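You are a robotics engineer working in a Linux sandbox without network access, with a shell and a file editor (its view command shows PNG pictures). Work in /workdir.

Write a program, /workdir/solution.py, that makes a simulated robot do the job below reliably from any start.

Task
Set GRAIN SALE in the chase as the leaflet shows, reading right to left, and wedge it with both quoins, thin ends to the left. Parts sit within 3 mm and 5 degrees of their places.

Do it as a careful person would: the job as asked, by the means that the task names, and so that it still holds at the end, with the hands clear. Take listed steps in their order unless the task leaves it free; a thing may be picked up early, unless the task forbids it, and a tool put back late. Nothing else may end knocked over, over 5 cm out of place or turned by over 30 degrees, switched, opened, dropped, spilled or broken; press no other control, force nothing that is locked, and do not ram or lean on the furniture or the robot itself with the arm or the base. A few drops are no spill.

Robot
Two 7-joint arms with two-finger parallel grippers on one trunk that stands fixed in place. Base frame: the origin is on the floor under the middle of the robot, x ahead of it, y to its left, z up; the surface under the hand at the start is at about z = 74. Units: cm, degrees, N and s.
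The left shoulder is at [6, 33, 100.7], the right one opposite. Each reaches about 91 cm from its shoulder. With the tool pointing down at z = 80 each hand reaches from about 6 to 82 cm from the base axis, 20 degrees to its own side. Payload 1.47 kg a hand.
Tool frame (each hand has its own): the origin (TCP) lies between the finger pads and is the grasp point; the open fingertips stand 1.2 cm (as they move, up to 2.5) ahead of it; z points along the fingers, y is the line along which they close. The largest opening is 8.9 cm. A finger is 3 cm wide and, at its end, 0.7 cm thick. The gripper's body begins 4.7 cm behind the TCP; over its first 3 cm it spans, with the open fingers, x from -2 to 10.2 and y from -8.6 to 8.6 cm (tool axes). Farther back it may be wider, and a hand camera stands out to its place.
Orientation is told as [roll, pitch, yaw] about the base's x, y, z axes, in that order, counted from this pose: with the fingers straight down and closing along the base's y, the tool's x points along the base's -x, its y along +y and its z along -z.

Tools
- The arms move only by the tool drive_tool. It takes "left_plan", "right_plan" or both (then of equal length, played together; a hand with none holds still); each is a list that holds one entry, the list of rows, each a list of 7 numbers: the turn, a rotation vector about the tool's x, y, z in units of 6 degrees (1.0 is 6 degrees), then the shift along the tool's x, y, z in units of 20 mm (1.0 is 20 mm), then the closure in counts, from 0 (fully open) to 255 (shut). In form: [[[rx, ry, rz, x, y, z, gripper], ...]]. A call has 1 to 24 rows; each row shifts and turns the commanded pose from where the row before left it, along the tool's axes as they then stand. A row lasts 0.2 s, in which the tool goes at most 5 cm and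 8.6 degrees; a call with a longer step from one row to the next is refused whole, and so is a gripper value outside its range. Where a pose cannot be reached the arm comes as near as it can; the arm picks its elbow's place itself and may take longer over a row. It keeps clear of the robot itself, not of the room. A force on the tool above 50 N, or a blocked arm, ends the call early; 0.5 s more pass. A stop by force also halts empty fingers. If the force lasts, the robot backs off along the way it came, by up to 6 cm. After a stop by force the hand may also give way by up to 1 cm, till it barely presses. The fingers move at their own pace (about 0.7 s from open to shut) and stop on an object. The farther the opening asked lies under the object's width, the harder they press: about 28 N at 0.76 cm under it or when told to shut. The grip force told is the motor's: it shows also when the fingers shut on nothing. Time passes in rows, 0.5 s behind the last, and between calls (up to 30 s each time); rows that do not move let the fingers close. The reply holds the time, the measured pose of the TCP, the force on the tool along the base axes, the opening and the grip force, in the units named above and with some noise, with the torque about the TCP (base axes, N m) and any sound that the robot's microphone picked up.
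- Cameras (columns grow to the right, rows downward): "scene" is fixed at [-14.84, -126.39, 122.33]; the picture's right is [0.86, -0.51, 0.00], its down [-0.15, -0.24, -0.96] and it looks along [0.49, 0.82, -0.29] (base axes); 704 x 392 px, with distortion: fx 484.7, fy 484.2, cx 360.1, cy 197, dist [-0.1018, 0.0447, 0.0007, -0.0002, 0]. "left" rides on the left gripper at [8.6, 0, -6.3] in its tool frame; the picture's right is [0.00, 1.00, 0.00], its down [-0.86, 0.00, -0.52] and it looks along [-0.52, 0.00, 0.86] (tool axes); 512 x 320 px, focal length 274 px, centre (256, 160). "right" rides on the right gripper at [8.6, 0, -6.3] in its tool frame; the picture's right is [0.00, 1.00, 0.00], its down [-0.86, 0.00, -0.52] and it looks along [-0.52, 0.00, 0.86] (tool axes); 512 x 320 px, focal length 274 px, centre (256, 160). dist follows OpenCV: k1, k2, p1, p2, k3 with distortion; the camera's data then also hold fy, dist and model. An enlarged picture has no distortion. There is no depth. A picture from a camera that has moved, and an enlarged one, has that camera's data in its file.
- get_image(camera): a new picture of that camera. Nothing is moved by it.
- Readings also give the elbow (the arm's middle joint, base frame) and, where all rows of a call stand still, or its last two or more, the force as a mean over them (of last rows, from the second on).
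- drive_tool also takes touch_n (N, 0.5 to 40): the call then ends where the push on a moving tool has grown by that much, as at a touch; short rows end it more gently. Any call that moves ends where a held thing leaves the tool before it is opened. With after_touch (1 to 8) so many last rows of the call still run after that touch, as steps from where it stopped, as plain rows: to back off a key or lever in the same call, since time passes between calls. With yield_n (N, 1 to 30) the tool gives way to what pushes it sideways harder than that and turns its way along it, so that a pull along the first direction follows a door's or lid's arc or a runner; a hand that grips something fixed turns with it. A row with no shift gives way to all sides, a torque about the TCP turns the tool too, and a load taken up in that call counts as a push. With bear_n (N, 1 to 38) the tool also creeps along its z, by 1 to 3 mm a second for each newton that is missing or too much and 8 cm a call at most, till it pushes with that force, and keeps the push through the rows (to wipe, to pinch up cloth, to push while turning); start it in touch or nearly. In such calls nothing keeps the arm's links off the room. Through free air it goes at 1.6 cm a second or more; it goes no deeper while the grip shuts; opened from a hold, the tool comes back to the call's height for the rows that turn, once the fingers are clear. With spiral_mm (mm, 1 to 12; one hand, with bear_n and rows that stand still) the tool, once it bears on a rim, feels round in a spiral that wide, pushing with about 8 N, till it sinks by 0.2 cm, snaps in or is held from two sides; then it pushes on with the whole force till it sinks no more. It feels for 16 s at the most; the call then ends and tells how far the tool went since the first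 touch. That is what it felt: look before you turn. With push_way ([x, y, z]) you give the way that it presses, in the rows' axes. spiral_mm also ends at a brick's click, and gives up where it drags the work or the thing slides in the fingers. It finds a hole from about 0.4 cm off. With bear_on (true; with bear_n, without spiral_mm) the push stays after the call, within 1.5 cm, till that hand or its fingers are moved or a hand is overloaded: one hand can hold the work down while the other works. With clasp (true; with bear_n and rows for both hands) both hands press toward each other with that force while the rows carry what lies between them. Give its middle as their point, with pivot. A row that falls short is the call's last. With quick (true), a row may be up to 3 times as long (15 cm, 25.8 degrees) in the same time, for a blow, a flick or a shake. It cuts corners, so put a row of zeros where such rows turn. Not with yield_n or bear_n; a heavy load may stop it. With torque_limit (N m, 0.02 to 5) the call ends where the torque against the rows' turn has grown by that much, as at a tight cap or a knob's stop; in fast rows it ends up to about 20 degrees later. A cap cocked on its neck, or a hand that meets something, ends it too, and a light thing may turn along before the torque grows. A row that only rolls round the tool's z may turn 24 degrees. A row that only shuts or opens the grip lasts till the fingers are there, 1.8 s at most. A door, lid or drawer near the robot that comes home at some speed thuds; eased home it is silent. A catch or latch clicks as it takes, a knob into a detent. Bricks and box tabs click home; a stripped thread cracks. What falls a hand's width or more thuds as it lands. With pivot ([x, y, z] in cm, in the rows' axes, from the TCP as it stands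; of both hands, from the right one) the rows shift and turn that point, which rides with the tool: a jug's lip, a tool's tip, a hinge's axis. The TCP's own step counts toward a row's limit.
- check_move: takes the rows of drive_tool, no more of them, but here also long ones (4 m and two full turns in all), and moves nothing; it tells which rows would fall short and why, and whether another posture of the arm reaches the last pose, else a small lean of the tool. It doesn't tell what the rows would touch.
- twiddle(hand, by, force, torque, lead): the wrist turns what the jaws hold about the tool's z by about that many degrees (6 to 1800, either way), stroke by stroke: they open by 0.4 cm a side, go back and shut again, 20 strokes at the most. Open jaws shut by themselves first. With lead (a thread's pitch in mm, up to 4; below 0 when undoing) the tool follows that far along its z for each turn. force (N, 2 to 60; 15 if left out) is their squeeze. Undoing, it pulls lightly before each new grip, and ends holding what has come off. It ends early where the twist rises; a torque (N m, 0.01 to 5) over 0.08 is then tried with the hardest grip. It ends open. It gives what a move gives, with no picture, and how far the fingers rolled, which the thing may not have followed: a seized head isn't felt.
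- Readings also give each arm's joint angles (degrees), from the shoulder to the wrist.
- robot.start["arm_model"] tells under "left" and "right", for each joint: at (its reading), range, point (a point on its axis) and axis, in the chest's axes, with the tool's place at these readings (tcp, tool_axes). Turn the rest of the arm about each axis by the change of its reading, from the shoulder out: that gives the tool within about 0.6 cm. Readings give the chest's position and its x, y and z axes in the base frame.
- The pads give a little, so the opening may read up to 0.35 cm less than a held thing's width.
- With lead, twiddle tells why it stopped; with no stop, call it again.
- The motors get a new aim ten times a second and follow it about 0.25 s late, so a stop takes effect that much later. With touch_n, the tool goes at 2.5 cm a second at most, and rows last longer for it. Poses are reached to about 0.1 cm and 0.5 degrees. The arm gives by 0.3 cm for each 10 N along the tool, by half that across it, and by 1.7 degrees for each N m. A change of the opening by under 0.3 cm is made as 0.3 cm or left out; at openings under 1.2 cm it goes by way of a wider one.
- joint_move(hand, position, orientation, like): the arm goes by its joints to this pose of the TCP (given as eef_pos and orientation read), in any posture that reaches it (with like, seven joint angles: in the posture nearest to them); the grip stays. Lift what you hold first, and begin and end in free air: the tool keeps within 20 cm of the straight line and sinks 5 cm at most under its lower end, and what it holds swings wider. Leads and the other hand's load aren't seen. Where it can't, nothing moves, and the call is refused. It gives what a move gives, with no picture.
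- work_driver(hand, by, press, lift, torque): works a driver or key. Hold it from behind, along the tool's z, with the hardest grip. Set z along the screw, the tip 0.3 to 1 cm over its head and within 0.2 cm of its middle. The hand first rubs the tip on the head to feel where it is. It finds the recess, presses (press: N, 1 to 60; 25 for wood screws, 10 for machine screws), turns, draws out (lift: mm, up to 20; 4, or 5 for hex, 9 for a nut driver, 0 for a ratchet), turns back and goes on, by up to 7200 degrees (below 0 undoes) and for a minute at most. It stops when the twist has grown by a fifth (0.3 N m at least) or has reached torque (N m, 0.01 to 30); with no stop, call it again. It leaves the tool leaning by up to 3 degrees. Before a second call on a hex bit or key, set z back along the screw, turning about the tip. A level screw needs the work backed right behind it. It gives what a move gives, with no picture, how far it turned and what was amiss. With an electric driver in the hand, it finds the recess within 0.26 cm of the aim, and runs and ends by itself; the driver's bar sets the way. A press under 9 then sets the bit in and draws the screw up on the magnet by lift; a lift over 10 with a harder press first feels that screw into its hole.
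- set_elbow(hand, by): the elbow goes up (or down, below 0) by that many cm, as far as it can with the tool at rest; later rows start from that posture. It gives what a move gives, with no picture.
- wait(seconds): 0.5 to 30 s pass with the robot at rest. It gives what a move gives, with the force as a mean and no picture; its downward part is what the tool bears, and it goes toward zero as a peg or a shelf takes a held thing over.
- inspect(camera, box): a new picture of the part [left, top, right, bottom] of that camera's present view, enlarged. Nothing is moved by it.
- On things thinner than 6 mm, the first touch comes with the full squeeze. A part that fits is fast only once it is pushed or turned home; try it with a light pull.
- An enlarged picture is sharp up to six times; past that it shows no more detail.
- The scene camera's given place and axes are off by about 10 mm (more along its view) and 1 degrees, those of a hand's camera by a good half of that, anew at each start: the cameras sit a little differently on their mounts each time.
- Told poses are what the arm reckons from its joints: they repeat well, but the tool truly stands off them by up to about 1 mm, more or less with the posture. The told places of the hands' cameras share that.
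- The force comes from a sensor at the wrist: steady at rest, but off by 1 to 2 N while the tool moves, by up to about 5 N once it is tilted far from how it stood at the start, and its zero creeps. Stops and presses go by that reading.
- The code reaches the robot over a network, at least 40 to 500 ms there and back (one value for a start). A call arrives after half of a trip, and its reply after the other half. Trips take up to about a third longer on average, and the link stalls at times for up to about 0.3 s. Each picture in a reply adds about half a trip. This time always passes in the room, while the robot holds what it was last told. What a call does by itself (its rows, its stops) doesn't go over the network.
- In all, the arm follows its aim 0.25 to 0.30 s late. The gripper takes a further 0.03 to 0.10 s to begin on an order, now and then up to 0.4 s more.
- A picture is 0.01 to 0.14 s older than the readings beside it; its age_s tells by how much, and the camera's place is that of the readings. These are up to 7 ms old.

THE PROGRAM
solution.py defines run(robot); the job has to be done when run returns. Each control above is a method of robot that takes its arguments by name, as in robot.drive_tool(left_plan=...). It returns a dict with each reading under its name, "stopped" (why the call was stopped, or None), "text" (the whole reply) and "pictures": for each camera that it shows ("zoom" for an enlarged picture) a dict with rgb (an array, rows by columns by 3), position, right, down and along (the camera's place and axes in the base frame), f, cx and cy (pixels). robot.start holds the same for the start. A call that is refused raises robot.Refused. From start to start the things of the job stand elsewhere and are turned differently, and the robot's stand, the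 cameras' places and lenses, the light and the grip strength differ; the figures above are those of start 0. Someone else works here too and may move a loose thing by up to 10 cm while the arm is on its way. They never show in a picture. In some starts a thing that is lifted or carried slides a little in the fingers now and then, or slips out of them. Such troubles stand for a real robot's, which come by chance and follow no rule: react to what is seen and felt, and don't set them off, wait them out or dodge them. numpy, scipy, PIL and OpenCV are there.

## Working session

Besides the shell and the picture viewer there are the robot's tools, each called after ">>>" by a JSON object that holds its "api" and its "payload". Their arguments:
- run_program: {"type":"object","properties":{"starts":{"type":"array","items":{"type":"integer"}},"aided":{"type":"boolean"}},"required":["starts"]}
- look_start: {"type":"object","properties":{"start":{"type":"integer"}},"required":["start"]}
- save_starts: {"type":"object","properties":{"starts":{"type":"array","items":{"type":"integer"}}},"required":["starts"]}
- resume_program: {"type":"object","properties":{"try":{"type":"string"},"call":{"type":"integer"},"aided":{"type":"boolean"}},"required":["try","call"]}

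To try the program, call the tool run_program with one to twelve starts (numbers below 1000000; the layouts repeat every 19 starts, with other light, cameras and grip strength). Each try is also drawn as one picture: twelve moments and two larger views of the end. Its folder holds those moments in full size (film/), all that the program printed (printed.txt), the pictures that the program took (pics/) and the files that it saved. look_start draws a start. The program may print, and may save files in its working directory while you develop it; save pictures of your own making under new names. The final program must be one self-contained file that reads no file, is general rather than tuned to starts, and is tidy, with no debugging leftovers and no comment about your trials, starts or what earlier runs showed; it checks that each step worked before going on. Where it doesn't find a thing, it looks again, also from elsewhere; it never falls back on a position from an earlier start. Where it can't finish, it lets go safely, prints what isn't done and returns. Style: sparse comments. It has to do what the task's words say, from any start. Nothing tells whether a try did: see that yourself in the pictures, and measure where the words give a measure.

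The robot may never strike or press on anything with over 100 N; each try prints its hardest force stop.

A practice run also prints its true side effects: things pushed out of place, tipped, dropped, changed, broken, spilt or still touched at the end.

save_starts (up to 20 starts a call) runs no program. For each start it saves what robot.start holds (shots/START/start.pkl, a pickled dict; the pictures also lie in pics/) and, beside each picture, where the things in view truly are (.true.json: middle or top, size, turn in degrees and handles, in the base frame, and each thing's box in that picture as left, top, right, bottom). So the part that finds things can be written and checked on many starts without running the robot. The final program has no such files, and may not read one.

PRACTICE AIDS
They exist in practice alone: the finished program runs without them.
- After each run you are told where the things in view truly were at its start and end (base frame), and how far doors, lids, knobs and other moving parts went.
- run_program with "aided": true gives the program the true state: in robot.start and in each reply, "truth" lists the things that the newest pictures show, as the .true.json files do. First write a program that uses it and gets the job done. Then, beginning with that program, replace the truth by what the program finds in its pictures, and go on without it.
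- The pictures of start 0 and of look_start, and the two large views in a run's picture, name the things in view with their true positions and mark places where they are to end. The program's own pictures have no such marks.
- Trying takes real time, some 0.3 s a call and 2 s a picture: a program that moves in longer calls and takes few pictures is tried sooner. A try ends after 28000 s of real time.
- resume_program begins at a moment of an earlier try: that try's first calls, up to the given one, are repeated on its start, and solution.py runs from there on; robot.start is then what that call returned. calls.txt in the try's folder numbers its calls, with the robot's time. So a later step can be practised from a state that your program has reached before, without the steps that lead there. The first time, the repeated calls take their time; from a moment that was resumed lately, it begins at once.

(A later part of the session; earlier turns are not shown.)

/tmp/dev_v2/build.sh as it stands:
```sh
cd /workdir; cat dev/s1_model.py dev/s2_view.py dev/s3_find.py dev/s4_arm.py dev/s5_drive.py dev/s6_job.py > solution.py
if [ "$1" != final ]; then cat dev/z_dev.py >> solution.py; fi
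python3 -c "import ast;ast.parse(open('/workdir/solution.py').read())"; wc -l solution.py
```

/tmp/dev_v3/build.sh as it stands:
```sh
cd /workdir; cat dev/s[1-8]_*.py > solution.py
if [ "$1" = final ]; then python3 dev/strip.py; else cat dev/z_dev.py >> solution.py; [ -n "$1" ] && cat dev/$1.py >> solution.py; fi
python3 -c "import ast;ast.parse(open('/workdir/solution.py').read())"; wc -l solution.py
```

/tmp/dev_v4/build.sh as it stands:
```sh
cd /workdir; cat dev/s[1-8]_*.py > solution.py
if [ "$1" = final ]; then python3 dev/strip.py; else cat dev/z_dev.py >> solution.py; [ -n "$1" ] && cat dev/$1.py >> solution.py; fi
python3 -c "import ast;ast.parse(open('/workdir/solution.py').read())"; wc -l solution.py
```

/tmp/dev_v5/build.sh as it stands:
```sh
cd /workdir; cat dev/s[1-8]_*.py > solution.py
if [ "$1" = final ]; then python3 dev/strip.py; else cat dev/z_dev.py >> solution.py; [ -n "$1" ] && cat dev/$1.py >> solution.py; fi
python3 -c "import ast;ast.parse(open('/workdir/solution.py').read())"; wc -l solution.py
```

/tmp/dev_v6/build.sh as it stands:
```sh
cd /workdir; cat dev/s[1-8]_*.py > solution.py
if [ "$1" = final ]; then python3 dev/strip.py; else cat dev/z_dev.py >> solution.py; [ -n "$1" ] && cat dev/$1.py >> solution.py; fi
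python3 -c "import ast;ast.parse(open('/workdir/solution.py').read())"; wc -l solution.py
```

View /tmp/a.png

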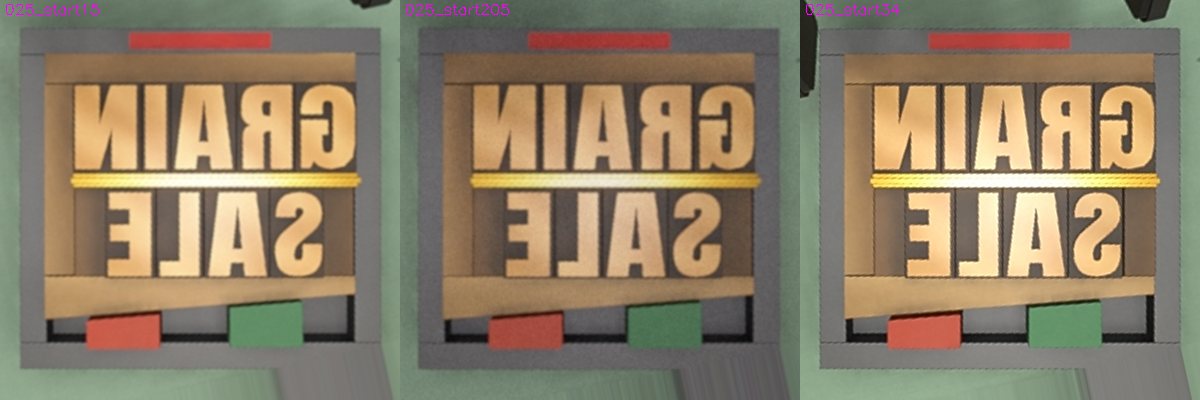

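```bash
cd /workdir; cp -r dev /tmp/dev_v7; python3 - <<'E'
for r in ('023_start204','024_start204'):
    L=[l.split() for l in open(f'runs/{r}/calls.txt')]
    print(r,[ (L[i][0],L[i][1]) for i in range(len(L)-1) if L[i][3]=='wait' and L[i+1][3]!='get_image'])
E
head -c 600 runs/023_start204/printed.txt; python3 - <<'E'
a=[l.split() for l in open('/workdir/runs/023_start204/calls.txt')]; b=[l.split() for l in open('/workdir/runs/024_start204/calls.txt')]
k=next(i for i in range(len(b)) if a[i][3]!=b[i][3]); print(k)
for x in (a,b): print(' | '.join(f"{l[0]} {l[1]} {l[3][:5]}" for l in x[k-8:k+14]))
E
```

```text
023_start204 [('123', '205.1'), ('126', '210.1'), ('185', '317.3'), ('187', '320.7')]
024_start204 [('179', '310.9'), ('182', '316.1')]
All parts are in their places.
112
105 172.5 drive | 106 174.6 drive | 107 175.8 drive | 108 176.9 drive | 109 179.7 drive | 110 184.2 drive | 111 185.1 drive | 112 187.0 drive | 113 188.2 drive | 114 189.4 wait | 115 189.6 get_i | 116 196.5 joint | 117 197.7 wait | 118 197.9 get_i | 119 198.3 inspe | 120 199.6 drive | 121 202.2 drive | 122 203.3 drive | 123 205.1 wait | 124 206.2 drive | 125 208.4 drive | 126 210.1 wait
105 176.8 drive | 106 178.9 drive | 107 180.1 drive | 108 181.3 drive | 109 184.0 drive | 110 188.5 drive | 111 189.4 drive | 112 191.3 drive | 113 196.0 joint | 114 197.6 drive | 115 198.8 wait | 116 198.9 get_i | 117 202.5 joint | 118 203.7 wait | 119 203.8 get_i | 120 204.2 inspe | 121 205.7 drive | 122 208.2 drive | 123 209.4 drive | 124 210.6 wait | 125 210.8 get_i | 126 213.0 drive
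```

```bash
cd /workdir; cat > solution.py <<'E'
def run(robot):
    print("\n".join(l for l in robot.start["text"].split("\n") if not l.startswith(("right", "chest")))[:900])
    p = robot.get_image(camera="left")
E
ls runs/023_start204/pics | awk -F_ '$1>=115 && $1<=140' | grep png | tr '\n' ' '; grep -A7 "plan N" runs/024_start204/notes.txt | head -8 | cut -c1-140
```

```text
117_left.png 123_left.png 139_left.png  198.8 p26 plan N [41.56 45.35] left [167.   0.   0.] None
 209.4 p28 close_on 5.00 5.00
 247.3 p31 measure seen N True [-0.02  0.   -0.5 ]
 247.3 p31 plan I [30.68  9.68] left [-53.   0.   0.] None
 261.5 p32 close_on 5.00 5.00
 300.6 p35 measure seen I True [ 0.04  0.03 -0.21]
 300.6 p35 plan A [33.53 -7.4 ] left [-4.  0.  0.] None
 309.1 p36 close_on 5.00 4.08
```

>>> {"api": "resume_program", "payload": {"try": "023_start204", "call": 122}}

```text
start 204: the program ran to its end; ended at 204 s after 1 calls; force stops 0; side effects: none; picture: runs/026_start204/film.png
truly, at the start (base frame, cm): steel chase middle [48.8, 2.0, 75.0], turned -90.0 degrees; long furniture stick middle [61.1, -16.2, 74.8], turned 91.0 degrees; short furniture stick middle [48.8, 40.0, 74.8], turned 26.0 degrees; brass rule middle [53.6, -19.3, 75.2], turned -120.0 degrees; wooden g letter middle [54.3, 20.6, 75.2], turned 159.0 degrees; wooden r letter middle [33.3, 40.0, 75.2], turned 53.0 degrees; wooden a letter middle [33.5, -7.4, 75.2], turned 176.0 degrees; wooden i letter middle [30.7, 9.6, 75.2], turned 126.0 degrees; wooden n letter middle [41.5, 45.3, 75.2], turned -12.0 degrees; blank quad middle [35.9, 3.3, 74.8], turned 0.0 degrees; wooden s letter middle [60.2, 44.8, 75.2], turned 86.0 degrees; wooden a letter middle [35.5, 33.6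, 75.2], turned 96.0 degrees; wooden l letter middle [30.9, 20.3, 75.2], turned -29.0 degrees; wooden e letter middle [49.6, 28.5, 75.2], turned 122.0 degrees; blank quad middle [30.6, 0.5, 74.8], turned 85.0 degrees; tapered foot stick middle [37.7, -24.7, 74.8], turned -44.0 degrees
truly, at the end (base frame, cm): steel chase middle [48.8, 2.0, 75.0], turned -90.0 degrees; long furniture stick middle [56.1, 2.0, 75.5], turned 90.0 degrees; short furniture stick middle [49.9, 9.9, 75.5], turned -90.0 degrees; brass rule middle [53.6, -19.3, 75.2], turned -120.0 degrees; wooden g letter middle [54.3, 20.6, 75.2], turned 159.0 degrees; wooden r letter middle [33.3, 40.0, 75.2], turned 53.0 degrees; wooden a letter middle [33.5, -7.4, 75.2], turned 176.0 degrees; wooden i letter middle [30.7, 9.6, 75.2], turned 126.0 degrees; wooden n letter middle [46.2, 38.0, 75.2], turned -13.0 degrees; blank quad middle [35.9, 3.3, 74.8], turned 0.0 degrees; wooden s letter middle [60.2, 44.8, 75.2], turned 86.0 degrees; wooden a letter middle [35.5, 33.6, 75.2], turned 96.0 degrees; wooden l letter middle [30.9, 20.3, 75.2], turned -29.0 degrees; wooden e letter middle [49.6, 28.5, 75.2], turned 122.0 degrees; blank quad middle [30.6, 0.5, 74.8], turned 85.0 degrees; tapered foot stick middle [37.7, -24.7, 74.8], turned -44.0 degrees
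time: 203.3
left_eef_pos: [41.62, 45.26, 77.03]
left_orientation: [0.0, 0.0, -12.3]
left_wrist_force: [0.6, -0.2, 0.4]
left_mean force: [0.61, -0.12, 0.36]
left_ft_torque: [0.02, 0.09, 0.0]
left_gripper_width: 4.08
left_gripper_force: 0.0
left_joint angles: [-19.6, 6.0, 0.6, 148.4, -0.1, 25.5, 148.7]
left_elbow: [13.81, 35.73, 129.29]
left joints allow a turn about the tool's z of: [330.0, -30.0]
```

```bash
cd /workdir; sed -n 176,192p runs/023_start204/calls.txt | tr '\n' '|'
```

```text
176 299.0 s drive_tool|177 302.4 s drive_tool|178 303.5 s drive_tool|179 305.5 s drive_tool|180 306.7 s drive_tool|181 307.8 s drive_tool|182 310.1 s drive_tool|183 314.4 s drive_tool|184 315.6 s drive_tool|185 317.3 s wait|186 319.0 s drive_tool|187 320.7 s wait|188 322.7 s joint_move|189 324.2 s drive_tool|190 325.4 s wait|191 325.7 s get_image|192 327.8 s joint_move|
```

>>> {"api": "resume_program", "payload": {"try": "023_start204", "call": 184}}

```text
start 204: the program ran to its end; ended at 316 s after 1 calls; force stops 1, the hardest at 50 N; side effects: none; picture: runs/027_start204/film.png
truly, at the start (base frame, cm): steel chase middle [48.8, 2.0, 75.0], turned -90.0 degrees; long furniture stick middle [61.1, -16.2, 74.8], turned 91.0 degrees; short furniture stick middle [48.8, 40.0, 74.8], turned 26.0 degrees; brass rule middle [53.6, -19.3, 75.2], turned -120.0 degrees; wooden g letter middle [54.3, 20.6, 75.2], turned 159.0 degrees; wooden r letter middle [33.3, 40.0, 75.2], turned 53.0 degrees; wooden a letter middle [33.5, -7.4, 75.2], turned 176.0 degrees; wooden i letter middle [30.7, 9.6, 75.2], turned 126.0 degrees; wooden n letter middle [41.5, 45.3, 75.2], turned -12.0 degrees; blank quad middle [35.9, 3.3, 74.8], turned 0.0 degrees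; wooden s letter middle [60.2, 44.8, 75.2], turned 86.0 degrees; wooden a letter middle [35.5, 33.6, 75.2], turned 96.0 degrees; wooden l letter middle [30.9, 20.3, 75.2], turned -29.0 degrees; wooden e letter middle [49.6, 28.5, 75.2], turned 122.0 degrees; blank quad middle [30.6, 0.5, 74.8], turned 85.0 degrees; tapered foot stick middle [37.7, -24.7, 74.8], turned -44.0 degrees
truly, at the end (base frame, cm): steel chase middle [48.8, 2.0, 75.0], turned -90.0 degrees; long furniture stick middle [56.1, 2.0, 75.5], turned 90.0 degrees; short furniture stick middle [49.9, 9.9, 75.5], turned -90.0 degrees; brass rule middle [53.6, -19.3, 75.2], turned -120.0 degrees; wooden a letter middle [33.5, -7.4, 75.2], turned 176.0 degrees; wooden i letter middle [52.8, 4.4, 75.9], turned 90.0 degrees; wooden n letter middle [52.8, 7.2, 75.9], turned -90.0 degrees; blank quad middle [35.9, 3.3, 74.8], turned 0.0 degrees; wooden s letter middle [60.2, 44.8, 75.2], turned 86.0 degrees; wooden a letter middle [35.5, 33.6, 75.2], turned 96.0 degrees; wooden l letter middle [30.9, 20.3, 75.2], turned -29.0 degrees; blank quad middle [30.6, 0.5, 74.8], turned 85.0 degrees; tapered foot stick middle [37.7, -24.7, 74.8], turned -44.0 degrees; red quoin middle [61.4, -38.7, 75.0], turned 5.0 degrees; green quoin middle [51.4, -41.7, 75.0], turned 5.0 degrees; leaflet middle [74.4, 15.2, 87.3], turned -90.0 degrees
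time: 315.6
left_eef_pos: [49.59, 3.46, 79.16]
left_orientation: [0.1, 0.4, 89.5]
left_wrist_force: [-1.2, 0.1, 1.0]
left_ft_torque: [0.03, 0.16, 0.04]
left_gripper_width: 0.95
left_gripper_force: 0.1
left_joint angles: [33.0, 24.8, 1.1, 115.2, -0.1, 39.9, -56.5]
left_elbow: [20.31, 23.6, 125.1]
left joints allow a turn about the tool's z of: [160.0, -270.0]
stops so far: 1, the hardest at 50 N
stopped in row 1 (left hand): the force on the tool passed its limit at 50 N (the readings are from after the stop); the commanded pose is now the measured one
```

```bash
cd /workdir; ls; ls dev; cat dev/build.sh; wc -l dev/s[1-8]_*.py
```

```text
dev
lay.py
mont.py
pics
reach.py
rect.py
runs
shots
solution.py
start0
arm0.py
br.sh
build.sh
dr.sh
drop.py
e1.py
e2.py
e3.py
e4.py
far.py
glyph.py
last.py
lint.py
mounts.pkl
pick.py
s1_model.py
s2_view.py
s3_find.py
s4_arm.py
s5_drive.py
s6_survey.py
s7_handle.py
s8_job.py
sheet.py
st.py
t1.py
t10.py
t11.py
t12.py
t13.py
t14.py
t15.py
t16.py
t2.py
t3.py
t4.py
t5.py
t6.py
t7.py
t8.py
t9.py
tv.py
x1.py
xlib.py
z_dev.py
cd /workdir; cat dev/s[1-8]_*.py > solution.py
if [ "$1" != final ]; then cat dev/z_dev.py >> solution.py; [ -n "$1" ] && cat dev/$1.py >> solution.py; fi
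python3 -c "import ast;ast.parse(open('/workdir/solution.py').read())"; wc -l solution.py
  288 dev/s1_model.py
  223 dev/s2_view.py
  348 dev/s3_find.py
   93 dev/s4_arm.py
  186 dev/s5_drive.py
  277 dev/s6_survey.py
  253 dev/s7_handle.py
  424 dev/s8_job.py
 2092 total
```

```bash
cd /workdir; sh dev/build.sh final; python3 dev/lint.py; cat dev/s8_job.py
```

```text
2092 solution.py
unread attrs set()
unused globals []
blank runs []
top defs w/o two blanks []
LEFT, UP = np.array([-1.0, 0, 0]), np.array([0, 1.0, 0])
GAP, LOW = 0.75, 0.8  # a slanted part's left end: from what it is to meet, and over the floor
# Where upright fingers cannot reach, the hand leans: turns about the chase's axes, with drawbacks.
PUSH_LEANS = [((0, 0, 0), 0), ((-8, 0, 0), 10), ((-16, 0, 0), 12), ((-24, 0, 0), 15),
              ((0, -8, 0), 18), ((0, 8, 0), 20), ((8, 0, 0), 20)]


class Step:
    """A part's place in the chase, and how it is held and brought there.

    entry: where the part is let down, counted from its place.
    tips: the middle between the fingertips, in the part's frame. yaw: the hand's, on the part.
    ahead: a shift of the grasp toward the camera, which keeps a long part's end in view.
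    """

    def __init__(self, name, place, method, entry, tips, width, yaw=0.0, ahead=0.0):
        self.name, self.method, self.width, self.tips = name, method, width, tips[2]
        self.shape, self.place = SHAPES[name], flat(*place, FLOOR)
        self.entry = shifted(self.place, (*entry, 0))
        half = self.shape.size[0] / 2
        self.slanted = self.entry @ rigid((GAP - half, 0, LOW), (0, -4.4, 0)) @ flat(half, 0, 0)
        leans = {"slant": (0,), "wedge": (0, 8, 16, 24)}.get(method, (0, 8, -8))
        self.grasps = [(grasp(tips, width, yaw + flip, sign * lean) @ rigid((ahead, 0, 0)),
                        lean and 13 + abs(lean) / 4)
                       for lean in leans for flip, sign in ((0, 1), (180, -1))]
        self.part, self.seen, self.pushes, self.entries = None, False, 0, 0


def row(names, y):
    """Left to right; the fingers keep off the left neighbour, and the last part's off the wall."""
    x, steps = 1.7 - INNER_X, []
    for name in names:
        width, last = SHAPES[name].size[0], len(steps) == len(names) - 1
        tips = (max(1.8 - width / 2, 0), 0, 0.85 if last and name == "quad" else 0.7)
        steps.append(Step(name, (x + width / 2 + 0.02, y), "drop" if last else "slide",
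                          (0.8, -1.9), tips, 5.0))
        x += width + 0.02
    return steps


def leaflet_steps():
    return [
        Step("long stick", (0, 7.35), "slant", (0, -1.7), (0, 0, 0.6), 1.7, ahead=0.9),
        Step("short stick", (-7.9, 1.15), "slide", (1.7, -0.8), (0, 0, 0.6), 1.7, 90),
        *row("NIARG", 4.0),
        Step("rule", (0.85, 1.1), "slant", (0, -1.9), (0, 0, 0.7), 0.8, ahead=0.2),
        *row(["quad", *"ELAS", "quad"], -1.8),
        Step("foot stick", (0, -5.5), "slant", (0, -1.0), (0, 0.35, 0.9), 1.82, 2.3, ahead=0.9),
        Step("red quoin", (-4.2, -7.255), "wedge", (2.4, -0.5), (0, -1.15, 0.95), 4.0, 90),
        Step("green quoin", (3.6, -6.945), "wedge", (2.4, -0.6), (0, -0.9, 0.95), 4.0, 90),
    ]


class Job(Handling):
    def __init__(self, robot):
        self.steps = leaflet_steps()
        super().__init__(robot, [step.name for step in self.steps])
        self.ready = self.upset = self.disturbed = False

    # Fetching

    def settings(self, step):
        """The arms and grasps that can bring a part to its place, each with its effort."""
        poses = [step.entry, shifted(step.entry, (0, 0, CARRY - FLOOR))]
        poses += [shifted(step.slanted, (0, 0, 1.6))] * (step.method == "slant")
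        choices = [(self.effort(arm, [self.chase.pose @ pose @ hold for pose in poses],
                                step.width + 0.6) + drawback, arm, hold)
                   for arm in self.arms for hold, drawback in step.grasps]
        least = min(cost for cost, _, _ in choices)
        if least == np.inf:
            raise Failed("its place is out of reach")
        return [choice for choice in choices if choice[0] < least + 9]

    def direct(self, step, part, settings, pose):
        """The best (cost, arm, pose, grasp) to bring a part at `pose` straight to its place."""
        choices = []
        for (cost, arm, hold), yaw in product(settings, (0, 180)[:1 + (part.name in SYMMETRIC)]):
            turned = pose @ flat(0, 0, 0, yaw)
            turn = arm.twist(turned @ hold) - arm.twist(self.chase.pose @ step.entry @ hold)
            cost += self.taking(arm, part, turned @ hold, step.width) + abs(turn) / 100
            choices.append((cost + 1.5 * (arm not in self.busy), arm, turned, hold))
        return min(choices, key=lambda choice: choice[0])

    def plan(self, step):
        """(part, arm, grasp, width, place): place is where to set the part down first, or None."""
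        settings = self.settings(step)
        least = min(cost for cost, _, _ in settings)
        (cost, arm, pose, hold), part = min(
            [(self.direct(step, part, settings, part.pose), part)
             for part in self.loose if part.name == step.name], key=lambda entry: entry[0][0])
        if cost > least + 9:
            move = self.relay(part, [(*grip, part.pose) for grip in grasps(part)],
                              lambda place: self.direct(step, part, settings, place)[0] < least + 6)
            if move:
                return (part, *move)
        if cost == np.inf:
            self.miss(part)
            raise Failed(f"the {part.name} is out of reach")
        part.pose = pose
        return part, arm, hold, step.width, None

    def bring(self, step):
        if not any(part.name == step.name for part in self.loose):
            self.lost.append(Part(step.name, self.chase.pose))
            return
        part, arm, hold, width, place = self.plan(step)
        before = part.pose
        self.go(arm, self.approach(arm, part.pose @ hold), OPEN)
        if not self.spot(arm, part):
            self.miss(part)
        elif distance(part.pose, before) < 1.0 and angle(part.pose, before) < 8:
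            self.take(arm, part, hold, width)
            if place is None:
                self.set_in(arm, step)
            else:
                self.put_down(arm, place, True)

    # Setting

    def along(self, arm, shift):
        return shifted(arm.aim, self.chase.pose[:3, :3] @ shift)

    def holding_at(self, arm, pose, up=0.0):
        return self.chase.pose @ shifted(pose, (0, 0, up)) @ arm.hold

    def set_in(self, arm, step):
        self.go(arm, self.holding_at(arm, step.entry, CARRY - FLOOR))
        if not self.match_chase(arm.look(), [arm.held()]):
            raise Failed("the chase has moved")
        x, y = (step.entry - step.place)[:2, 3]
        if step.method == "slant":
            self.slant_in(arm, step)
        elif step.method == "wedge":
            self.drop_in(arm, step, UP, x * TAPER - y, step.tips - 0.1)
        elif step.method == "drop":
            depth = step.tips - 0.1 if step.name == "quad" else WALL - FLOOR
            self.drop_in(arm, step, LEFT, x, depth)
        else:
            arm.move(self.holding_at(arm, step.entry, TYPE_HIGH + 0.3))
            arm.lower(self.holding_at(arm, step.entry, 0.12), 0.7)
            self.touch(arm, *((UP, -y) if step.name == "short stick" else (LEFT, x)))
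        left = (x, 0, 0) if step.name == "short stick" or step.method == "wedge" else (0, y, 0)
        self.admit(step, arm.part, self.chase.pose @ shifted(step.place, left), False)
        step.pushes, step.entries = 0, step.entries + 1
        arm.release(0.55)
        self.rise(arm)

    def admit(self, step, part, pose, seen):
        part.pose, step.part, step.seen = pose, part, seen
        self.placed.append(part)

    def touch(self, arm, way, gap):
        if not arm.feel(self.along(arm, way * (gap + 0.8)), 3, 1.3):
            raise Failed("it did not meet its neighbour")

    def feel_wall(self, arm, tool):
        """Goes down on to the wall's top, which should be met at `tool`, and just clear again."""
        if not arm.feel(shifted(tool, (0, 0, -0.45)), 3, 0.9) or arm.aim[2, 3] > tool[2, 3] + 0.8:
            raise Failed("the chase's wall was not felt")
        arm.lift(0.09)

    def drop_in(self, arm, step, way, gap, depth):
        """Slides a part over the wall's top against its neighbour, then lets it down."""
        arm.move(self.holding_at(arm, step.entry, WALL - FLOOR + 1.2))
        self.feel_wall(arm, self.holding_at(arm, step.entry, WALL - FLOOR))
        self.touch(arm, way, gap)
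        arm.move(self.along(arm, -0.07 * way))
        arm.lower(shifted(arm.aim, (0, 0, -depth)), 0.3, 4)

    def slant_in(self, arm, step):
        """Puts a long part's left end against the wall, then lets the right end down."""
        arm.move(self.holding_at(arm, step.slanted, 1.6))
        arm.lower(self.holding_at(arm, step.slanted))
        self.touch(arm, LEFT, GAP)
        half = step.shape.size[0] / 2
        x = moved(inv(self.chase.pose) @ arm.held().pose, (-half, 0, 0))[0] + half - 0.03
        level = flat(x, step.entry[1, 3], FLOOR)
        arm.move(self.holding_at(arm, level, LOW), step=0.1, turn=0.6)
        if step.name != "foot stick":
            arm.lower(self.holding_at(arm, level, 0.1), 0.5)

    # Pushing home

    def push(self, tips, way, length, edgewise=False):
        """Pushes with the shut fingers from `tips` along `way`, both in the chase's frame.

        Fingers over the wall's top skim along it. False where they have no room.
        """
        yaw = np.degrees(np.arctan2(way[1], way[0])) + (0 if edgewise else 90)
        choices, fingers = [], finger_points(0, 0)
        for (lean, drawback), flip in product(PUSH_LEANS[:1] if edgewise else PUSH_LEANS, (0, 180)):
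            tool = self.chase.pose @ rigid(tips, lean) @ grasp((0, 0, 0), 0, yaw + flip)
            tool[2, 3] += TABLE + tips[2] - moved(tool, fingers)[:, 2].min()
            end = shifted(tool, self.chase.pose[:3, :3] @ way * length)
            if not any(part.holds(moved(tool, fingers), -0.1) for part in self.placed):
                choices += [(arm, [shifted(tool, (0, 0, FREE - tips[2])), tool, end], drawback)
                            for arm in self.arms]
        choice = choices and self.handy(choices, 0)
        if not choice:
            return False
        arm, (above, tool, end) = choice
        self.go(arm, above, 0)
        arm.lift(CARRY - FREE)
        if tips[2] == WALL:
            self.feel_wall(arm, tool)
        else:
            arm.lower(tool)
        end[2, 3] = arm.aim[2, 3]
        arm.feel(end, 4, 0.9)
        arm.move(self.along(arm, -0.3 * way))
        self.rise(arm)
        return True

    def push_up(self, step, x, y):
        width, length = step.shape.size
        gap, end = step.place[1, 3] - y + 0.5, y - length / 2
        if step.name == "short stick":
            return self.push((x + 0.95, end - 1.5, FLOOR + 0.95), UP, gap + 0.86)
        if step.name == "long stick":
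            return self.push((x, end - 1.7, FLOOR + 0.95), UP, gap + 1.06)
        if step.name == "rule":
            return self.push((x, end - 2.0, FLOOR + 0.3), UP, gap + 0.5, edgewise=True)
        if step.name == "foot stick":
            return self.push((1.0, -INNER_Y - 0.2, WALL), UP, 2.25)
        if step.name == "quad":
            return self.push((x - width / 2 + 1.8, -INNER_Y - 0.2, WALL), UP, 3.96)
        return self.push((x + max(1.75 - width / 2, 0), end - 1.3, FLOOR + 1.65), UP, gap + 0.66)

    def push_left(self, step, x, y):
        gap, end = x - step.place[0, 3] + 0.5, x + step.shape.size[0] / 2
        if step.name in ("I", "quad"):
            return self.push((end + 2.0, y - 0.3, FLOOR + 0.3), LEFT, gap + 0.5, edgewise=True)
        if step.name == "short stick":
            return self.push((end + 1.7, y, FLOOR + 0.95), LEFT, gap + 1.06)
        return self.push((end + 1.3, y - 0.3, FLOOR + 1.65), LEFT, gap + 0.66)

    def drive_quoin(self, step, x, y):
        gap = x - step.place[0, 3]
        side = np.sign(gap)
        return self.push((x + side * 3.3, y - 1.25, WALL + 0.22), LEFT * side, abs(gap) + 0.66)

    def offset(self, step, pose=None):
        """How far a step's part is from its place: x, y and turn, in the chase's frame."""
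        pose = inv(step.place) @ inv(self.chase.pose) @ (step.part.pose if pose is None else pose)
        return np.array([pose[0, 3], pose[1, 3], yaw_of(pose)])

    def home(self, step):
        """Whether a part was seen in its place; walls and neighbours stop it left and above."""
        if step.part is None or not step.seen:
            return False
        x, y, turn = self.offset(step)
        if step.method == "wedge":
            return abs(x) < 0.2 and abs(y) < 0.45 and abs(turn) < 3.5
        return -0.6 < x < 0.28 and -0.3 < y < 0.6 and abs(turn) < 3.5

    def seat(self, step):
        x, y, _ = self.offset(step)
        if step.method == "wedge":
            push = self.drive_quoin
        elif step.method == "slide" and x > 0.25 and y > -0.5:
            push = self.push_left
        else:
            push = self.push_up
        step.pushes += 1
        if push(step, *(step.place[:2, 3] + (x, y))) or not step.seen:
            self.inspect(step)
        last = all(later.part is None for later in self.steps[self.steps.index(step) + 1:])
        if step.part and step.pushes == 4 and last and step.entries < 3 \
                and (np.abs(self.offset(step)) > (0.5, 0.6, 5)).any():
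            self.lose(step)

    # Checking

    def measure(self, view, step, seeds):
        """Fits a placed part from some offsets; false where the view does not show it."""
        others, found = self.things(step.part), []
        for x, y, yaw in seeds:
            part = step.part.at(self.chase.pose @ step.place @ flat(x, y, 0, yaw))
            part.pose, share, count = fit(view, part, ways(0.5, 0.5, about_z=3), others)
            looks = face_match(view, part) if part.name in FACES else top_match(view, part, others)
            part.score = (share + looks) / 2 * min(1, count / 25) * (looks > 0.5)
            found.append(part)
        best = max(found, key=lambda part: part.score)
        if best.score > 0.6:
            step.part.pose, step.seen = best.pose, True
        return best.score > 0.6

    def inspect(self, step):
        x, y = step.place[:2, 3]
        before = self.offset(step)
        step.part.pose = self.chase.pose @ step.place
        for again in (False, True):
            if again:
                self.fix_chase()
            view = self.look_from([
                (arm, [self.chase.pose @ tool_pose((x * share, y * share, 12), yaw)], cost - share)
                for arm in self.arms for yaw, cost in ((90, 1), (270, 4), (0, 5), (180, 5))
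                for share in (1, 0.6)]) or self.fix_chase()
            if self.match_chase(view):
                break
        seeds = np.linspace(np.zeros(3), before, int(norm(before[:2]) / 0.7) + 2)
        if not self.measure(view, step, seeds):
            self.lose(step)

    def lose(self, step):
        self.placed.remove(step.part)
        self.lost.append(step.part)
        step.part = None

    def review(self):
        view = self.fix_chase()
        steps = [step for step in self.steps if step.part]
        for step in [step for step in steps
                     if not (self.measure(view, step, [self.offset(step)]) and self.home(step))]:
            step.pushes = min(step.pushes, 2)
            self.inspect(step)
        self.disturbed = False

    # Mishaps

    def recover(self):
        for arm in self.busy:
            arm.halt()
            if self.chase and norm(arm.aim[:2, 3] - self.chase.middle()[:2]) < 24:
                self.disturbed = True
            if arm.slipped():
                self.lost.append(arm.held())
                arm.part = None
            with suppress(Failed):
                if arm.part is None and arm.grip > 0:
                    arm.release(1.0)
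            with suppress(Failed):
                self.rise(arm)
            arm.halt()
        for arm in [arm for arm in self.busy if arm.part]:
            self.set_aside(arm)
        self.upset = False

    def retrieve(self):
        """Finds a lost part; unless it stands before its place, it is brought to the table."""
        found = self.hunt()
        if found is None:
            self.review()
            raise Failed(f"the {self.lost[0].name} is not to be seen")
        part, guesses = found
        step = next(step for step in self.steps if step.name == part.name and step.part is None)
        earlier = self.steps[:self.steps.index(step)]
        if all(other.part for other in earlier) and step.pushes < 4:
            span = np.sort([np.zeros(2), (step.entry - step.place)[:2, 3]], axis=0)
            for guess in guesses:
                offset = self.offset(step, guess.pose)
                if guess.score > part.score - 0.1 and guess.stands_on(TABLE + FLOOR) \
                        and (np.abs(offset[:2] - offset[:2].clip(*span)) < 0.5).all() \
                        and abs(offset[2]) < 10:
                    self.lost.remove(part)
                    self.admit(step, part, guess.pose, True)
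                    return
        self.disturbed |= self.bench.read(self.bench.room([self.chase]), part.corners()).min() < 1
        self.stand_up(part, guesses)

    # The whole job

    def due(self):
        return [step for step in self.steps
                if step.part is None or (not self.home(step) and step.pushes < 4)]

    def advance(self):
        """Does the next thing that there is to do; false when there is none."""
        if self.upset:
            self.recover()
        elif not self.ready:
            self.prepare()
            self.ready = True
        elif self.lost:
            self.retrieve()
        elif self.disturbed:
            self.review()
        elif self.due():
            step = self.due()[0]
            (self.seat if step.part else self.bring)(step)
        else:
            return False
        return True

    def work(self):
        fewest, patience = np.inf, 0
        while True:
            if len(self.due()) < fewest:
                fewest, patience = len(self.due()), 60
            try:
                patience -= 1
                if not self.advance():
                    return
                trouble = "no headway was made"
            except TROUBLES as failure:
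                self.upset, trouble = True, str(failure)
                patience -= 5
            if patience < 0:
                raise Failed(trouble)

    def stand_down(self):
        for attempt in range(3):
            try:
                if self.upset or attempt:
                    self.recover()
                for arm in list(self.busy):
                    self.park(arm)
                return
            except TROUBLES as failure:
                print("The hands are not yet clear:", failure)


def run(robot):
    job = Job(robot)
    try:
        job.work()
        job.disturbed = True
        job.work()
    except Failed as failure:
        print("Stopped:", failure)
    finally:
        job.stand_down()
    undone = [step.name for step in job.steps if not job.home(step)]
    print("Not in place: " + ", ".join(undone) if undone else "All parts are in their places.")
```

```bash
cd /workdir; cat dev/s5_drive.py; cat dev/s7_handle.py
```

```text
class Arm(Links):
    """Moves one hand; keeps track of the pose that it was last told and of what it holds."""

    def __init__(self, robot, name):
        super().__init__(robot.start, name)
        self.robot, self.name, self.reading = robot, name, robot.start
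        self.aim, self.grip = self.measured(), OPEN
        self.part = self.hold = self.held_width = None
        picture = robot.start["pictures"][name]
        camera = np.eye(4)
        camera[:3] = np.transpose([picture[k] for k in ("right", "down", "along", "position")])
        camera[:3, :3] = Rotation.from_matrix(camera[:3, :3]).as_matrix()
        self.mount = inv(self.aim) @ camera
        self.view = View(picture, self.mount, self.aim, OPEN, np.array([-0.15, -0.19, 5.0]))

    def call(self, control, **arguments):
        try:
            return getattr(self.robot, control)(**arguments)
        except self.robot.Refused as refusal:
            raise Failed(str(refusal)) from None

    def read(self, key):
        return self.reading[f"{self.name}_{key}"]

    def measured(self):
        turn = Rotation.from_euler("xyz", self.read("orientation"), degrees=True)
        return rigid(self.read("eef_pos"), turn.as_rotvec(degrees=True)) @ DOWN

    def held(self):
        return self.part.at(self.aim @ inv(self.hold))

    def look(self):
        self.reading = self.call("wait", seconds=0.5)
        self.settle()
        picture = self.call("get_image", camera=self.name)["pictures"][self.name]
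        self.view = View(picture, self.mount, self.measured(), self.read("gripper_width"),
                         self.view.table)
        return self.view

    def enlarge(self, points):
        pixels, size = self.view.project(points), np.array(self.view.rgb.shape[1::-1])
        half = size / 2 * max((np.ptp(pixels, axis=0) / size).max() + 0.08, 0.25)
        if half[0] > size[0] / 3:
            return self.view
        middle = ((pixels.min(0) + pixels.max(0)) / 2).clip(half, size - half)
        window = [int(v) for v in np.r_[middle - half, middle + half]]
        picture = self.call("inspect", camera=self.name, box=window)["pictures"]["zoom"]
        return View(picture, self.mount, self.measured(), self.read("gripper_width"),
                    self.view.table)

    def halt(self):
        self.reading = self.call("wait", seconds=1.0)
        self.aim = self.measured()

    def slipped(self):
        return self.part is not None and self.read("gripper_width") < self.held_width - 0.4

    def settle(self, feeling=False):
        """Checks the last move: that it arrived, and that what was held still is."""
        if self.slipped():
            raise Failed("it slipped out of the fingers")
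        if self.reading["stopped"] and not feeling:
            raise Failed(self.reading["stopped"])
        if max(distance(self.aim, self.measured()),
               angle(self.aim, self.measured()) / 5) > (0.9 if feeling else 0.4):
            raise Failed("the arm fell short")

    def drive(self, poses, **options):
        """Goes through poses, a row for each, until the last one, a stop or a slip."""
        closure = float(np.clip(255 * (1 - self.grip / OPEN), 0, 255))
        for first in range(0, len(poses), 24):
            rows = []
            for pose in poses[first:first + 24]:
                step, self.aim = inv(self.aim) @ pose, pose
                rows.append([*(turn_of(step) / 6).tolist(), *(step[:3, 3] / 2).tolist(), closure])
            self.reading = self.call("drive_tool", **{f"{self.name}_plan": [rows]}, **options)
            if self.reading["stopped"] or self.slipped():
                return

    def move(self, goal, grip=None, step=3.0, turn=8.0):
        if grip is not None:
            self.grip = min(grip, OPEN)
        self.drive(stepwise(self.aim, goal, step, turn))
        self.settle()

    def lift(self, height, step=3.0):
        self.move(shifted(self.aim, (0, 0, height)), step=step)

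    def creep(self, goal, force, slow):
        start, length = self.aim, max(distance(self.aim, goal), 1e-3)
        left = np.r_[np.arange(0, slow, 0.08), np.arange(slow, 30, 0.3)]
        self.drive([between(start, goal, 1 - rest / length) for rest in left[left < length][::-1]],
                   touch_n=force)
        way, gone = (goal - start)[:3, 3], (self.measured() - start)[:3, 3]
        if self.reading["stopped"]:
            self.aim = between(start, goal, gone @ way / length ** 2)
        self.settle(feeling=True)
        return bool(self.reading["stopped"]) or length - gone @ way / length > 0.3

    def feel(self, goal, force, slow):
        """Moves until something is touched, the last `slow` cm at a crawl; true at a touch.

        The force reads false at speed, so a touch before the crawl has to come twice.
        """
        while self.creep(goal, force, slow):
            here, left = self.aim, distance(self.aim, goal)
            if left < slow:
                return True
            self.move(between(here, goal, -0.15 / left))
            if self.creep(between(here, goal, min(0.35 / left, 1)), force, 1):
                return True
        return False

    def lower(self, goal, leeway=0.15, force=5.0):
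        """Goes down to `goal`, or to just above what it meets within `leeway` of it."""
        if self.feel(goal, force, 0.16):
            if distance(self.aim, goal) > leeway:
                raise Failed("something was in the way")
            self.lift(0.1)

    def close_on(self, width):
        """Grips; true where what is between the fingers has about that width."""
        self.move(self.aim, max(width - 0.9, 0))
        self.held_width = self.read("gripper_width")
        return -0.45 < self.held_width - width < 0.3

    def release(self, slack):
        self.part = None
        self.move(self.aim, self.read("gripper_width") + slack)

    def jump(self, goal, joints):
        """Goes by the joints; false where the robot finds no way."""
        angles = Rotation.from_matrix((goal @ DOWN)[:3, :3]).as_euler("xyz", degrees=True)
        try:
            self.reading = self.call("joint_move", hand=self.name, position=goal[:3, 3].tolist(),
                                     orientation=angles.tolist(), like=joints.tolist())
        except Failed:
            return False
        self.aim = goal
        self.settle()
        return True

    def raise_elbow(self):
        if abs(self.read("joint angles")[2]) > 15:
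            self.reading = self.call("set_elbow", hand=self.name, by=30)
            self.settle()

    def legs(self, start, goal, count):
        ends = [np.r_[pose[:3, 3], self.twist(pose), attitude(pose)[1:]] for pose in (start, goal)]
        return [tool_pose(v[:3], self.bearing(v[:3]) + self.side * (v[3] + 180), *v[4:])
                for v in np.linspace(*ends, count + 1)[1:]]

    def travel(self, goal, bench):
        """Goes round the leaflet: by the joints where there is ample room, else gently by rows."""
        body = hand_points(self.read("gripper_width"))
        if self.part:
            body = np.vstack([body, self.part.at(inv(self.hold)).corners()])
        clearance = bench.clearance if bench else lambda points: 50
        room = min([1.8] + [clearance(moved(pose, body)) for pose in (self.aim, goal)]) - 0.3
        if not self.part:
            postures = [np.array(self.read("joint angles")), self.posture(goal)]
            if postures[1] is not None:
                swept = np.vstack([moved(self.forward(joints)[0], body)
                                   for joints in np.linspace(*postures, 25)])
                ample = swept[:, 2].min() > TABLE + FREE - 1 and clearance(swept) > 3
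                if ample and self.jump(goal, postures[1]):
                    return
        for up, back in product((0, 4, 10, 28), (0, 6, 14, 24, 34)):
            stops = [self.aim, goal]
            front = max(max(self.aim[0, 3], goal[0, 3]) - back, 40)
            if back or up:
                stops[1:1] = [shifted(pose, (min(front - pose[0, 3], 0), 0, up)) for pose in stops]
            poses = [self.aim]
            for a, b in zip(stops, stops[1:]):
                turn = abs(self.twist(a) - self.twist(b))
                poses += self.legs(a, b, int(max(distance(a, b) / 11.5, turn / 60)) + 1)
            rows = [row for a, b in zip(poses, poses[1:]) for row in stepwise(a, b, 3, 8)]
            if (clearance(np.vstack([moved(row, body) for row in rows])) > room
                    and all(self.posture(pose) is not None for pose in poses[1:])):
                self.drive(rows)
                self.settle()
                self.raise_elbow()
                return
        raise Failed("there is no free way")


PADS = np.array([(x, 0, -z) for x in np.linspace(-1.35, 1.35, 10) for z in np.arange(0.15, 3, 0.3)])
LEANS = list(product((0, 8, -10, 16, -18, 24, 32, 40, 48), (0, 12, -12, 24, -24)))


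def grasps(part, leans=LEANS, asides=None):
    """(grasp, width) for the ways to get hold of a part as it lies, the plainest first.

    leans: the hand's tilts and rolls. asides: shifts from the part's middle toward the camera.
    """
    rest, own = part.rest(), part.at(np.eye(4))
    if asides is None:
        asides = (0.4, 3, -3, 6, -6) if part.shape.long else (0, 0.9, -0.9)
    options = []
    for yaw in (0, 90, 180, 270):
        frame = inv(rest) @ flat(0, 0, 0, yaw)
        points = moved(inv(frame), part.shape.samples[:, :3])
        for aside in asides:
            x = (points[:, 0].min() + points[:, 0].max()) / 2 - aside
            near = points[np.abs(points[:, 0] - x) < 1.5]
            if len(near) < 4 or np.ptp(near[:, 1]) > 6:
                continue
            width, top = np.ptp(near[:, 1]), near[:, 2].max()
            for tilt, roll in leans:
                sines = np.abs(np.sin(np.radians((tilt, roll))))
                low = max(min(0.4, top / 4) + sines @ (1.5, width / 2 + 1), top - 2.5)
                for z in [low] + [z for z in (top - 1.1, top - 0.75, top - 0.5) if z > low + 0.2]:
                    tips = frame @ tool_pose((x, near[:, 1].min() + width / 2, z), 0, tilt, roll)
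                    slope = np.degrees(np.arccos(np.clip(-part.pose[2, :3] @ tips[:3, 2], -1, 1)))
                    cost = slope + 1.5 * abs(roll) + 4 * abs(aside) + 10 * (z - low)
                    options.append((cost, tips, width))
    for _, tips, width in sorted(options, key=lambda option: option[0]):
        pads = [PADS + (0, side * (width / 2 - 0.3), 0) for side in (1, -1)]
        if all(own.holds(moved(tips, pad)) >= 7 for pad in pads):
            yield tips @ rigid((0, 0, -tip_length(width))), width


def breadth(part, tool):
    x, y, _ = moved(inv(tool) @ part.pose, part.shape.samples[:, :3]).T
    return np.ptp(y[np.abs(x) < 1.5]) if (np.abs(x) < 1.5).any() else 0.0


class Handling(Survey):
    """Takes parts up, sets them down, and stands up those that fell."""

    def __init__(self, robot, names):
        super().__init__(robot, names)
        self.balked = []

    def approach(self, arm, tool):
        return shifted(tool, (*unit(arm.shoulder - tool[:3, 3])[:2], 8))

    def taking(self, arm, part, tool, width):
        """The effort of a grasp at `tool`; infinite where it has just failed or has no room."""
        if any(distance(tool, other) < 1 and angle(tool, other) < 30 for other in self.balked):
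            return np.inf
        opening = min(width + 1.2, OPEN)
        hand = moved(tool, np.vstack([finger_points(width, opening), hand_points(opening)]))
        if hand[:, 2].min() < TABLE + 0.1 or any(
                other.holds(hand, 0.15) for other in self.things(part)
                if distance(other.pose, tool) < 10 + other.shape.size.max()):
            return np.inf
        effort = self.effort(arm, [tool, shifted(tool, (0, 0, CARRY))], opening)
        if effort == np.inf:
            return effort
        return max(effort, self.effort(arm, [self.approach(arm, tool)]))

    def free_places(self, part, pose, apart=0.0):
        """Places with room on the table for a part turned like `pose`, the best first."""
        shape, start = part.shape, part.middle()
        pose = shifted(pose, -moved(pose, shape.middle) * (1, 1, 0))
        pose[2, 3] -= moved(pose, shape.corners)[:, 2].min()
        spots = grid(np.arange(30, 75, 2), np.arange(-54, 55, 2), TABLE)
        spots = spots[norm(spots[:, :2] - start[:2], axis=1) >= apart]
        stretch = np.min([norm(spots[:, :2] - arm.shoulder[:2], axis=1) for arm in self.arms], 0)
        far = (norm(spots - start, axis=1) + 0.7 * norm(spots - self.chase.middle(), axis=1)
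               + 0.8 * (stretch - 58).clip(0))
        chart, options = self.bench.room(self.things(part)), []
        for yaw in range(0, 360, 45):
            outline = moved(flat(0, 0, 0, yaw) @ pose, shape.samples[::4, :3])
            room = self.bench.read(chart, (spots[:, None] + outline).reshape(-1, 3))
            room = room.reshape(len(spots), -1).min(1)
            costs = far - 6 * room.clip(0, 4) + abs(wrap(yaw)) / 45
            options += [(costs[i], yaw, i) for i in np.flatnonzero(room > 1.4)]
        return (flat(*spots[i], yaw) @ pose for _, yaw, i in sorted(options))

    def stage(self, arm, part, hold, width, places, good=lambda pose: True):
        within = (pose for pose in places if self.taking(arm, part, pose @ hold, width) < 2)
        return next(filter(good, islice(within, 1200)), None)

    def relay(self, part, moves, good=lambda pose: True, apart=0.0):
        """(arm, grasp, width, place) for the first move that can be made, or None.

        A move is a grasp, its width, and how the part is to be turned when it is set down.
        """
        moves, arms = list(moves), sorted(self.arms, key=lambda arm: arm not in self.busy)
        starts = ((arm, *move) for limits in ((0, 3), (3, 20)) for move in moves for arm in arms
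                  if limits[0] <= self.taking(arm, part, part.pose @ move[0], move[1]) < limits[1])
        for arm, hold, width, pose in islice(starts, 24):
            place = self.stage(arm, part, hold, width, self.free_places(part, pose, apart), good)
            if place is not None:
                return arm, hold, width, place
        return None

    def close_round(self, arm, part, hold, width):
        tool = part.pose @ hold
        up = unit((0, 0, 1) - tool[2, 1] * tool[:3, 1])
        tips = moved(tool, finger_points(width, width + 1.2))[:, 2].min()
        arm.move(shifted(tool, up * (part.corners()[:, 2].max() + 0.6 - tips)), width + 1.2)
        self.balked.append(tool)
        arm.lower(tool)
        return arm.close_on(width)

    def take(self, arm, part, hold, width):
        held = self.close_round(arm, part, hold, width)
        if held and part in self.loose:
            offset = self.clues(arm.look(), part).offset(part, (part.pose @ hold)[:3, 0])
            held = abs(offset) < 0.55
        if not held:
            raise Failed("it is not where it was seen")
        (self.loose if part in self.loose else self.lost).remove(part)
        arm.part, arm.hold, self.balked = part, hold, []
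        arm.lift(max(TABLE + CARRY - part.corners()[:, 2].min(), 2), 1.0)

    def put_down(self, arm, pose, sure):
        """Sets the held part on the table; unless it is sure to stand so, it counts as lost."""
        part, tool = arm.part, pose @ arm.hold
        self.go(arm, shifted(tool, (0, 0, CARRY)))
        arm.feel(shifted(tool, (0, 0, -0.4)), 4, 0.8)
        part.pose = pose
        (self.loose if sure and distance(arm.aim, tool) < 0.7 else self.lost).append(part)
        arm.release(1.2)
        arm.lift(7)

    def set_aside(self, arm):
        part, upright = arm.part, arm.part.stands_on(TABLE)
        places = chain([part.pose] if upright else [], self.free_places(part, part.laid()))
        place = self.stage(arm, part, arm.hold, arm.held_width, places)
        if place is None:
            raise Failed("there is no room to set it down")
        self.put_down(arm, place, upright)

    def carry(self, part, arm, hold, width, place):
        self.go(arm, self.approach(arm, part.pose @ hold), OPEN)
        self.take(arm, part, hold, width)
        self.put_down(arm, place, False)

    def gauge(self, part, guesses):
        """Tells by its width in the fingers on which face a nearly square part lies."""
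        unrolled = [lean for lean in LEANS if lean[1] == 0]
        for (hold, width), arm in product(grasps(part, unrolled), self.busy + self.arms):
            tool = part.pose @ hold
            widths = np.array([breadth(guess, tool) for guess in guesses])
            if width < 3 and self.taking(arm, part, tool, width) < 6:
                if np.ptp(widths) > 0.05:
                    self.go(arm, self.approach(arm, tool), OPEN)
                    self.close_round(arm, part, hold, widths.max())
                    misses = (np.abs(widths - arm.held_width) - 0.03).clip(0)
                    part.pose = guesses[np.argmax([g.score for g in guesses] - 5 * misses)].pose
                    self.balked.pop()
                    arm.release(1.2)
                    self.rise(arm)
                return

    def tip_up(self, part):
        """Turns a short part by 80 degrees toward upright and lets it topple the rest."""
        moves = []
        for start, end in ((-22, 58), (58, -22)):
            for hold, width in grasps(part, [(start, 0)], np.linspace(-1.6, 1.6, 9)):
                turned = part.pose @ hold @ rigid(turn=(0, end - start, 0)) @ inv(hold)
                tips = moved(turned @ hold, finger_points(width, width))[:, 2].min()
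                if (turned[2, 2] > part.pose[2, 2] + 0.5
                        and tips > part.at(turned).corners()[:, 2].min() + 0.3):
                    moves.append((hold, width, turned))
        move = self.relay(part, moves)
        if move:
            self.carry(part, *move)
        return bool(move)

    def meeting(self, giver, taker, gift, receipt):
        """Poses in which two hands, leaning apart, hold a part together, or None."""
        choices = []
        for x, y, yaw, roll in product((40, 48), (-15, 0, 15), range(0, 360, 20), (45, -45)):
            first = tool_pose((x, y, TABLE + 10), yaw, 0, roll)
            second = first @ inv(gift) @ receipt
            if giver.side * first[1, 2] < -0.5 and second[2, 2] < -0.6:
                cost = (self.effort(giver, [first], 4) + abs(y) / 20 + abs(first[0, 2])
                        + self.effort(taker, [second, second @ rigid((0, 0, -10))], 4)
                        + max(16 - distance(first, self.chase.pose), 0) / 4)
                choices.append((cost, first, second))
        best = min(choices, key=lambda choice: choice[0], default=[np.inf])
        return best[1:] if best[0] < np.inf else None

    def passes(self, part):
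        """The ways to give a long part a quarter turn toward upright, from hand to hand."""
        rests = [rest for rest in part.shape.rests if abs(rest[2, :3] @ part.pose[2, :3]) < 0.2
                 and part.at(rest).corners()[:, 2].max() < 6]
        goal = part.at(shifted(max(rests, key=lambda rest: rest[2, 2]), (0, 0, TABLE)))
        gifts, receipts = (list(grasps(p, [(0, 0)], [3.0]))[:2] for p in (part, goal))
        for (gift, width), (receipt, span), (giver, taker) in product(
                gifts, receipts, (self.arms, self.arms[::-1])):
            poses = gift[:3, 0] @ receipt[:3, 0] < 0 and self.meeting(giver, taker, gift, receipt)
            if poses:
                place = self.stage(taker, part, receipt, span, self.free_places(part, goal.pose))
                if place is not None:
                    yield giver, gift, width, (taker, receipt, span, poses, place)

    def pass_up(self, part):
        """Passes a long part from hand to hand, or first lays it where that can be done."""
        passes = list(self.passes(part))

        def possible(pose):
            return [way for way in passes if self.taking(way[0], part, pose @ way[1], way[2]) < 6]

        if possible(part.pose):
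            giver, gift, width, rest = possible(part.pose)[0]
            self.go(giver, self.approach(giver, part.pose @ gift), OPEN)
            self.take(giver, part, gift, width)
            self.hand_over(giver, *rest)
            return True
        move = passes and self.relay(part, [(*grip, part.pose) for grip in grasps(part)], possible)
        if move:
            self.carry(part, *move)
        return bool(move)

    def hand_over(self, giver, taker, receipt, span, poses, place):
        part = giver.part
        self.go(giver, poses[0])
        self.busy = [giver, taker]
        taker.move(taker.aim, span + 2.4)
        taker.travel(poses[1] @ rigid((0, 0, -10)), self.bench)
        met = not taker.feel(poses[1], 5, 0.16) and taker.close_on(span)
        if met:
            taker.part, taker.hold, part.pose = part, receipt, place
        idle = giver if met else taker
        idle.release(2.0)
        idle.move(idle.aim @ rigid((0, 0, -10)))
        if not met:
            raise Failed("the other hand did not get hold of it")
        self.put_down(taker, place, False)

    def stand_up(self, part, guesses):
        if part.lies_on(TABLE) and part.name not in FACES:
            self.gauge(part, guesses)
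        if part.stands_on(TABLE):
            self.lost.remove(part)
            self.loose.append(part)
        elif not (part.lies_on(TABLE) and (self.pass_up if part.shape.long else self.tip_up)(part)):
            move = self.relay(part, [(*grip, part.laid()) for grip in grasps(part)], apart=5)
            if move is None:
                raise Failed("it lies where the fingers cannot get at it")
            self.carry(part, *move)
```

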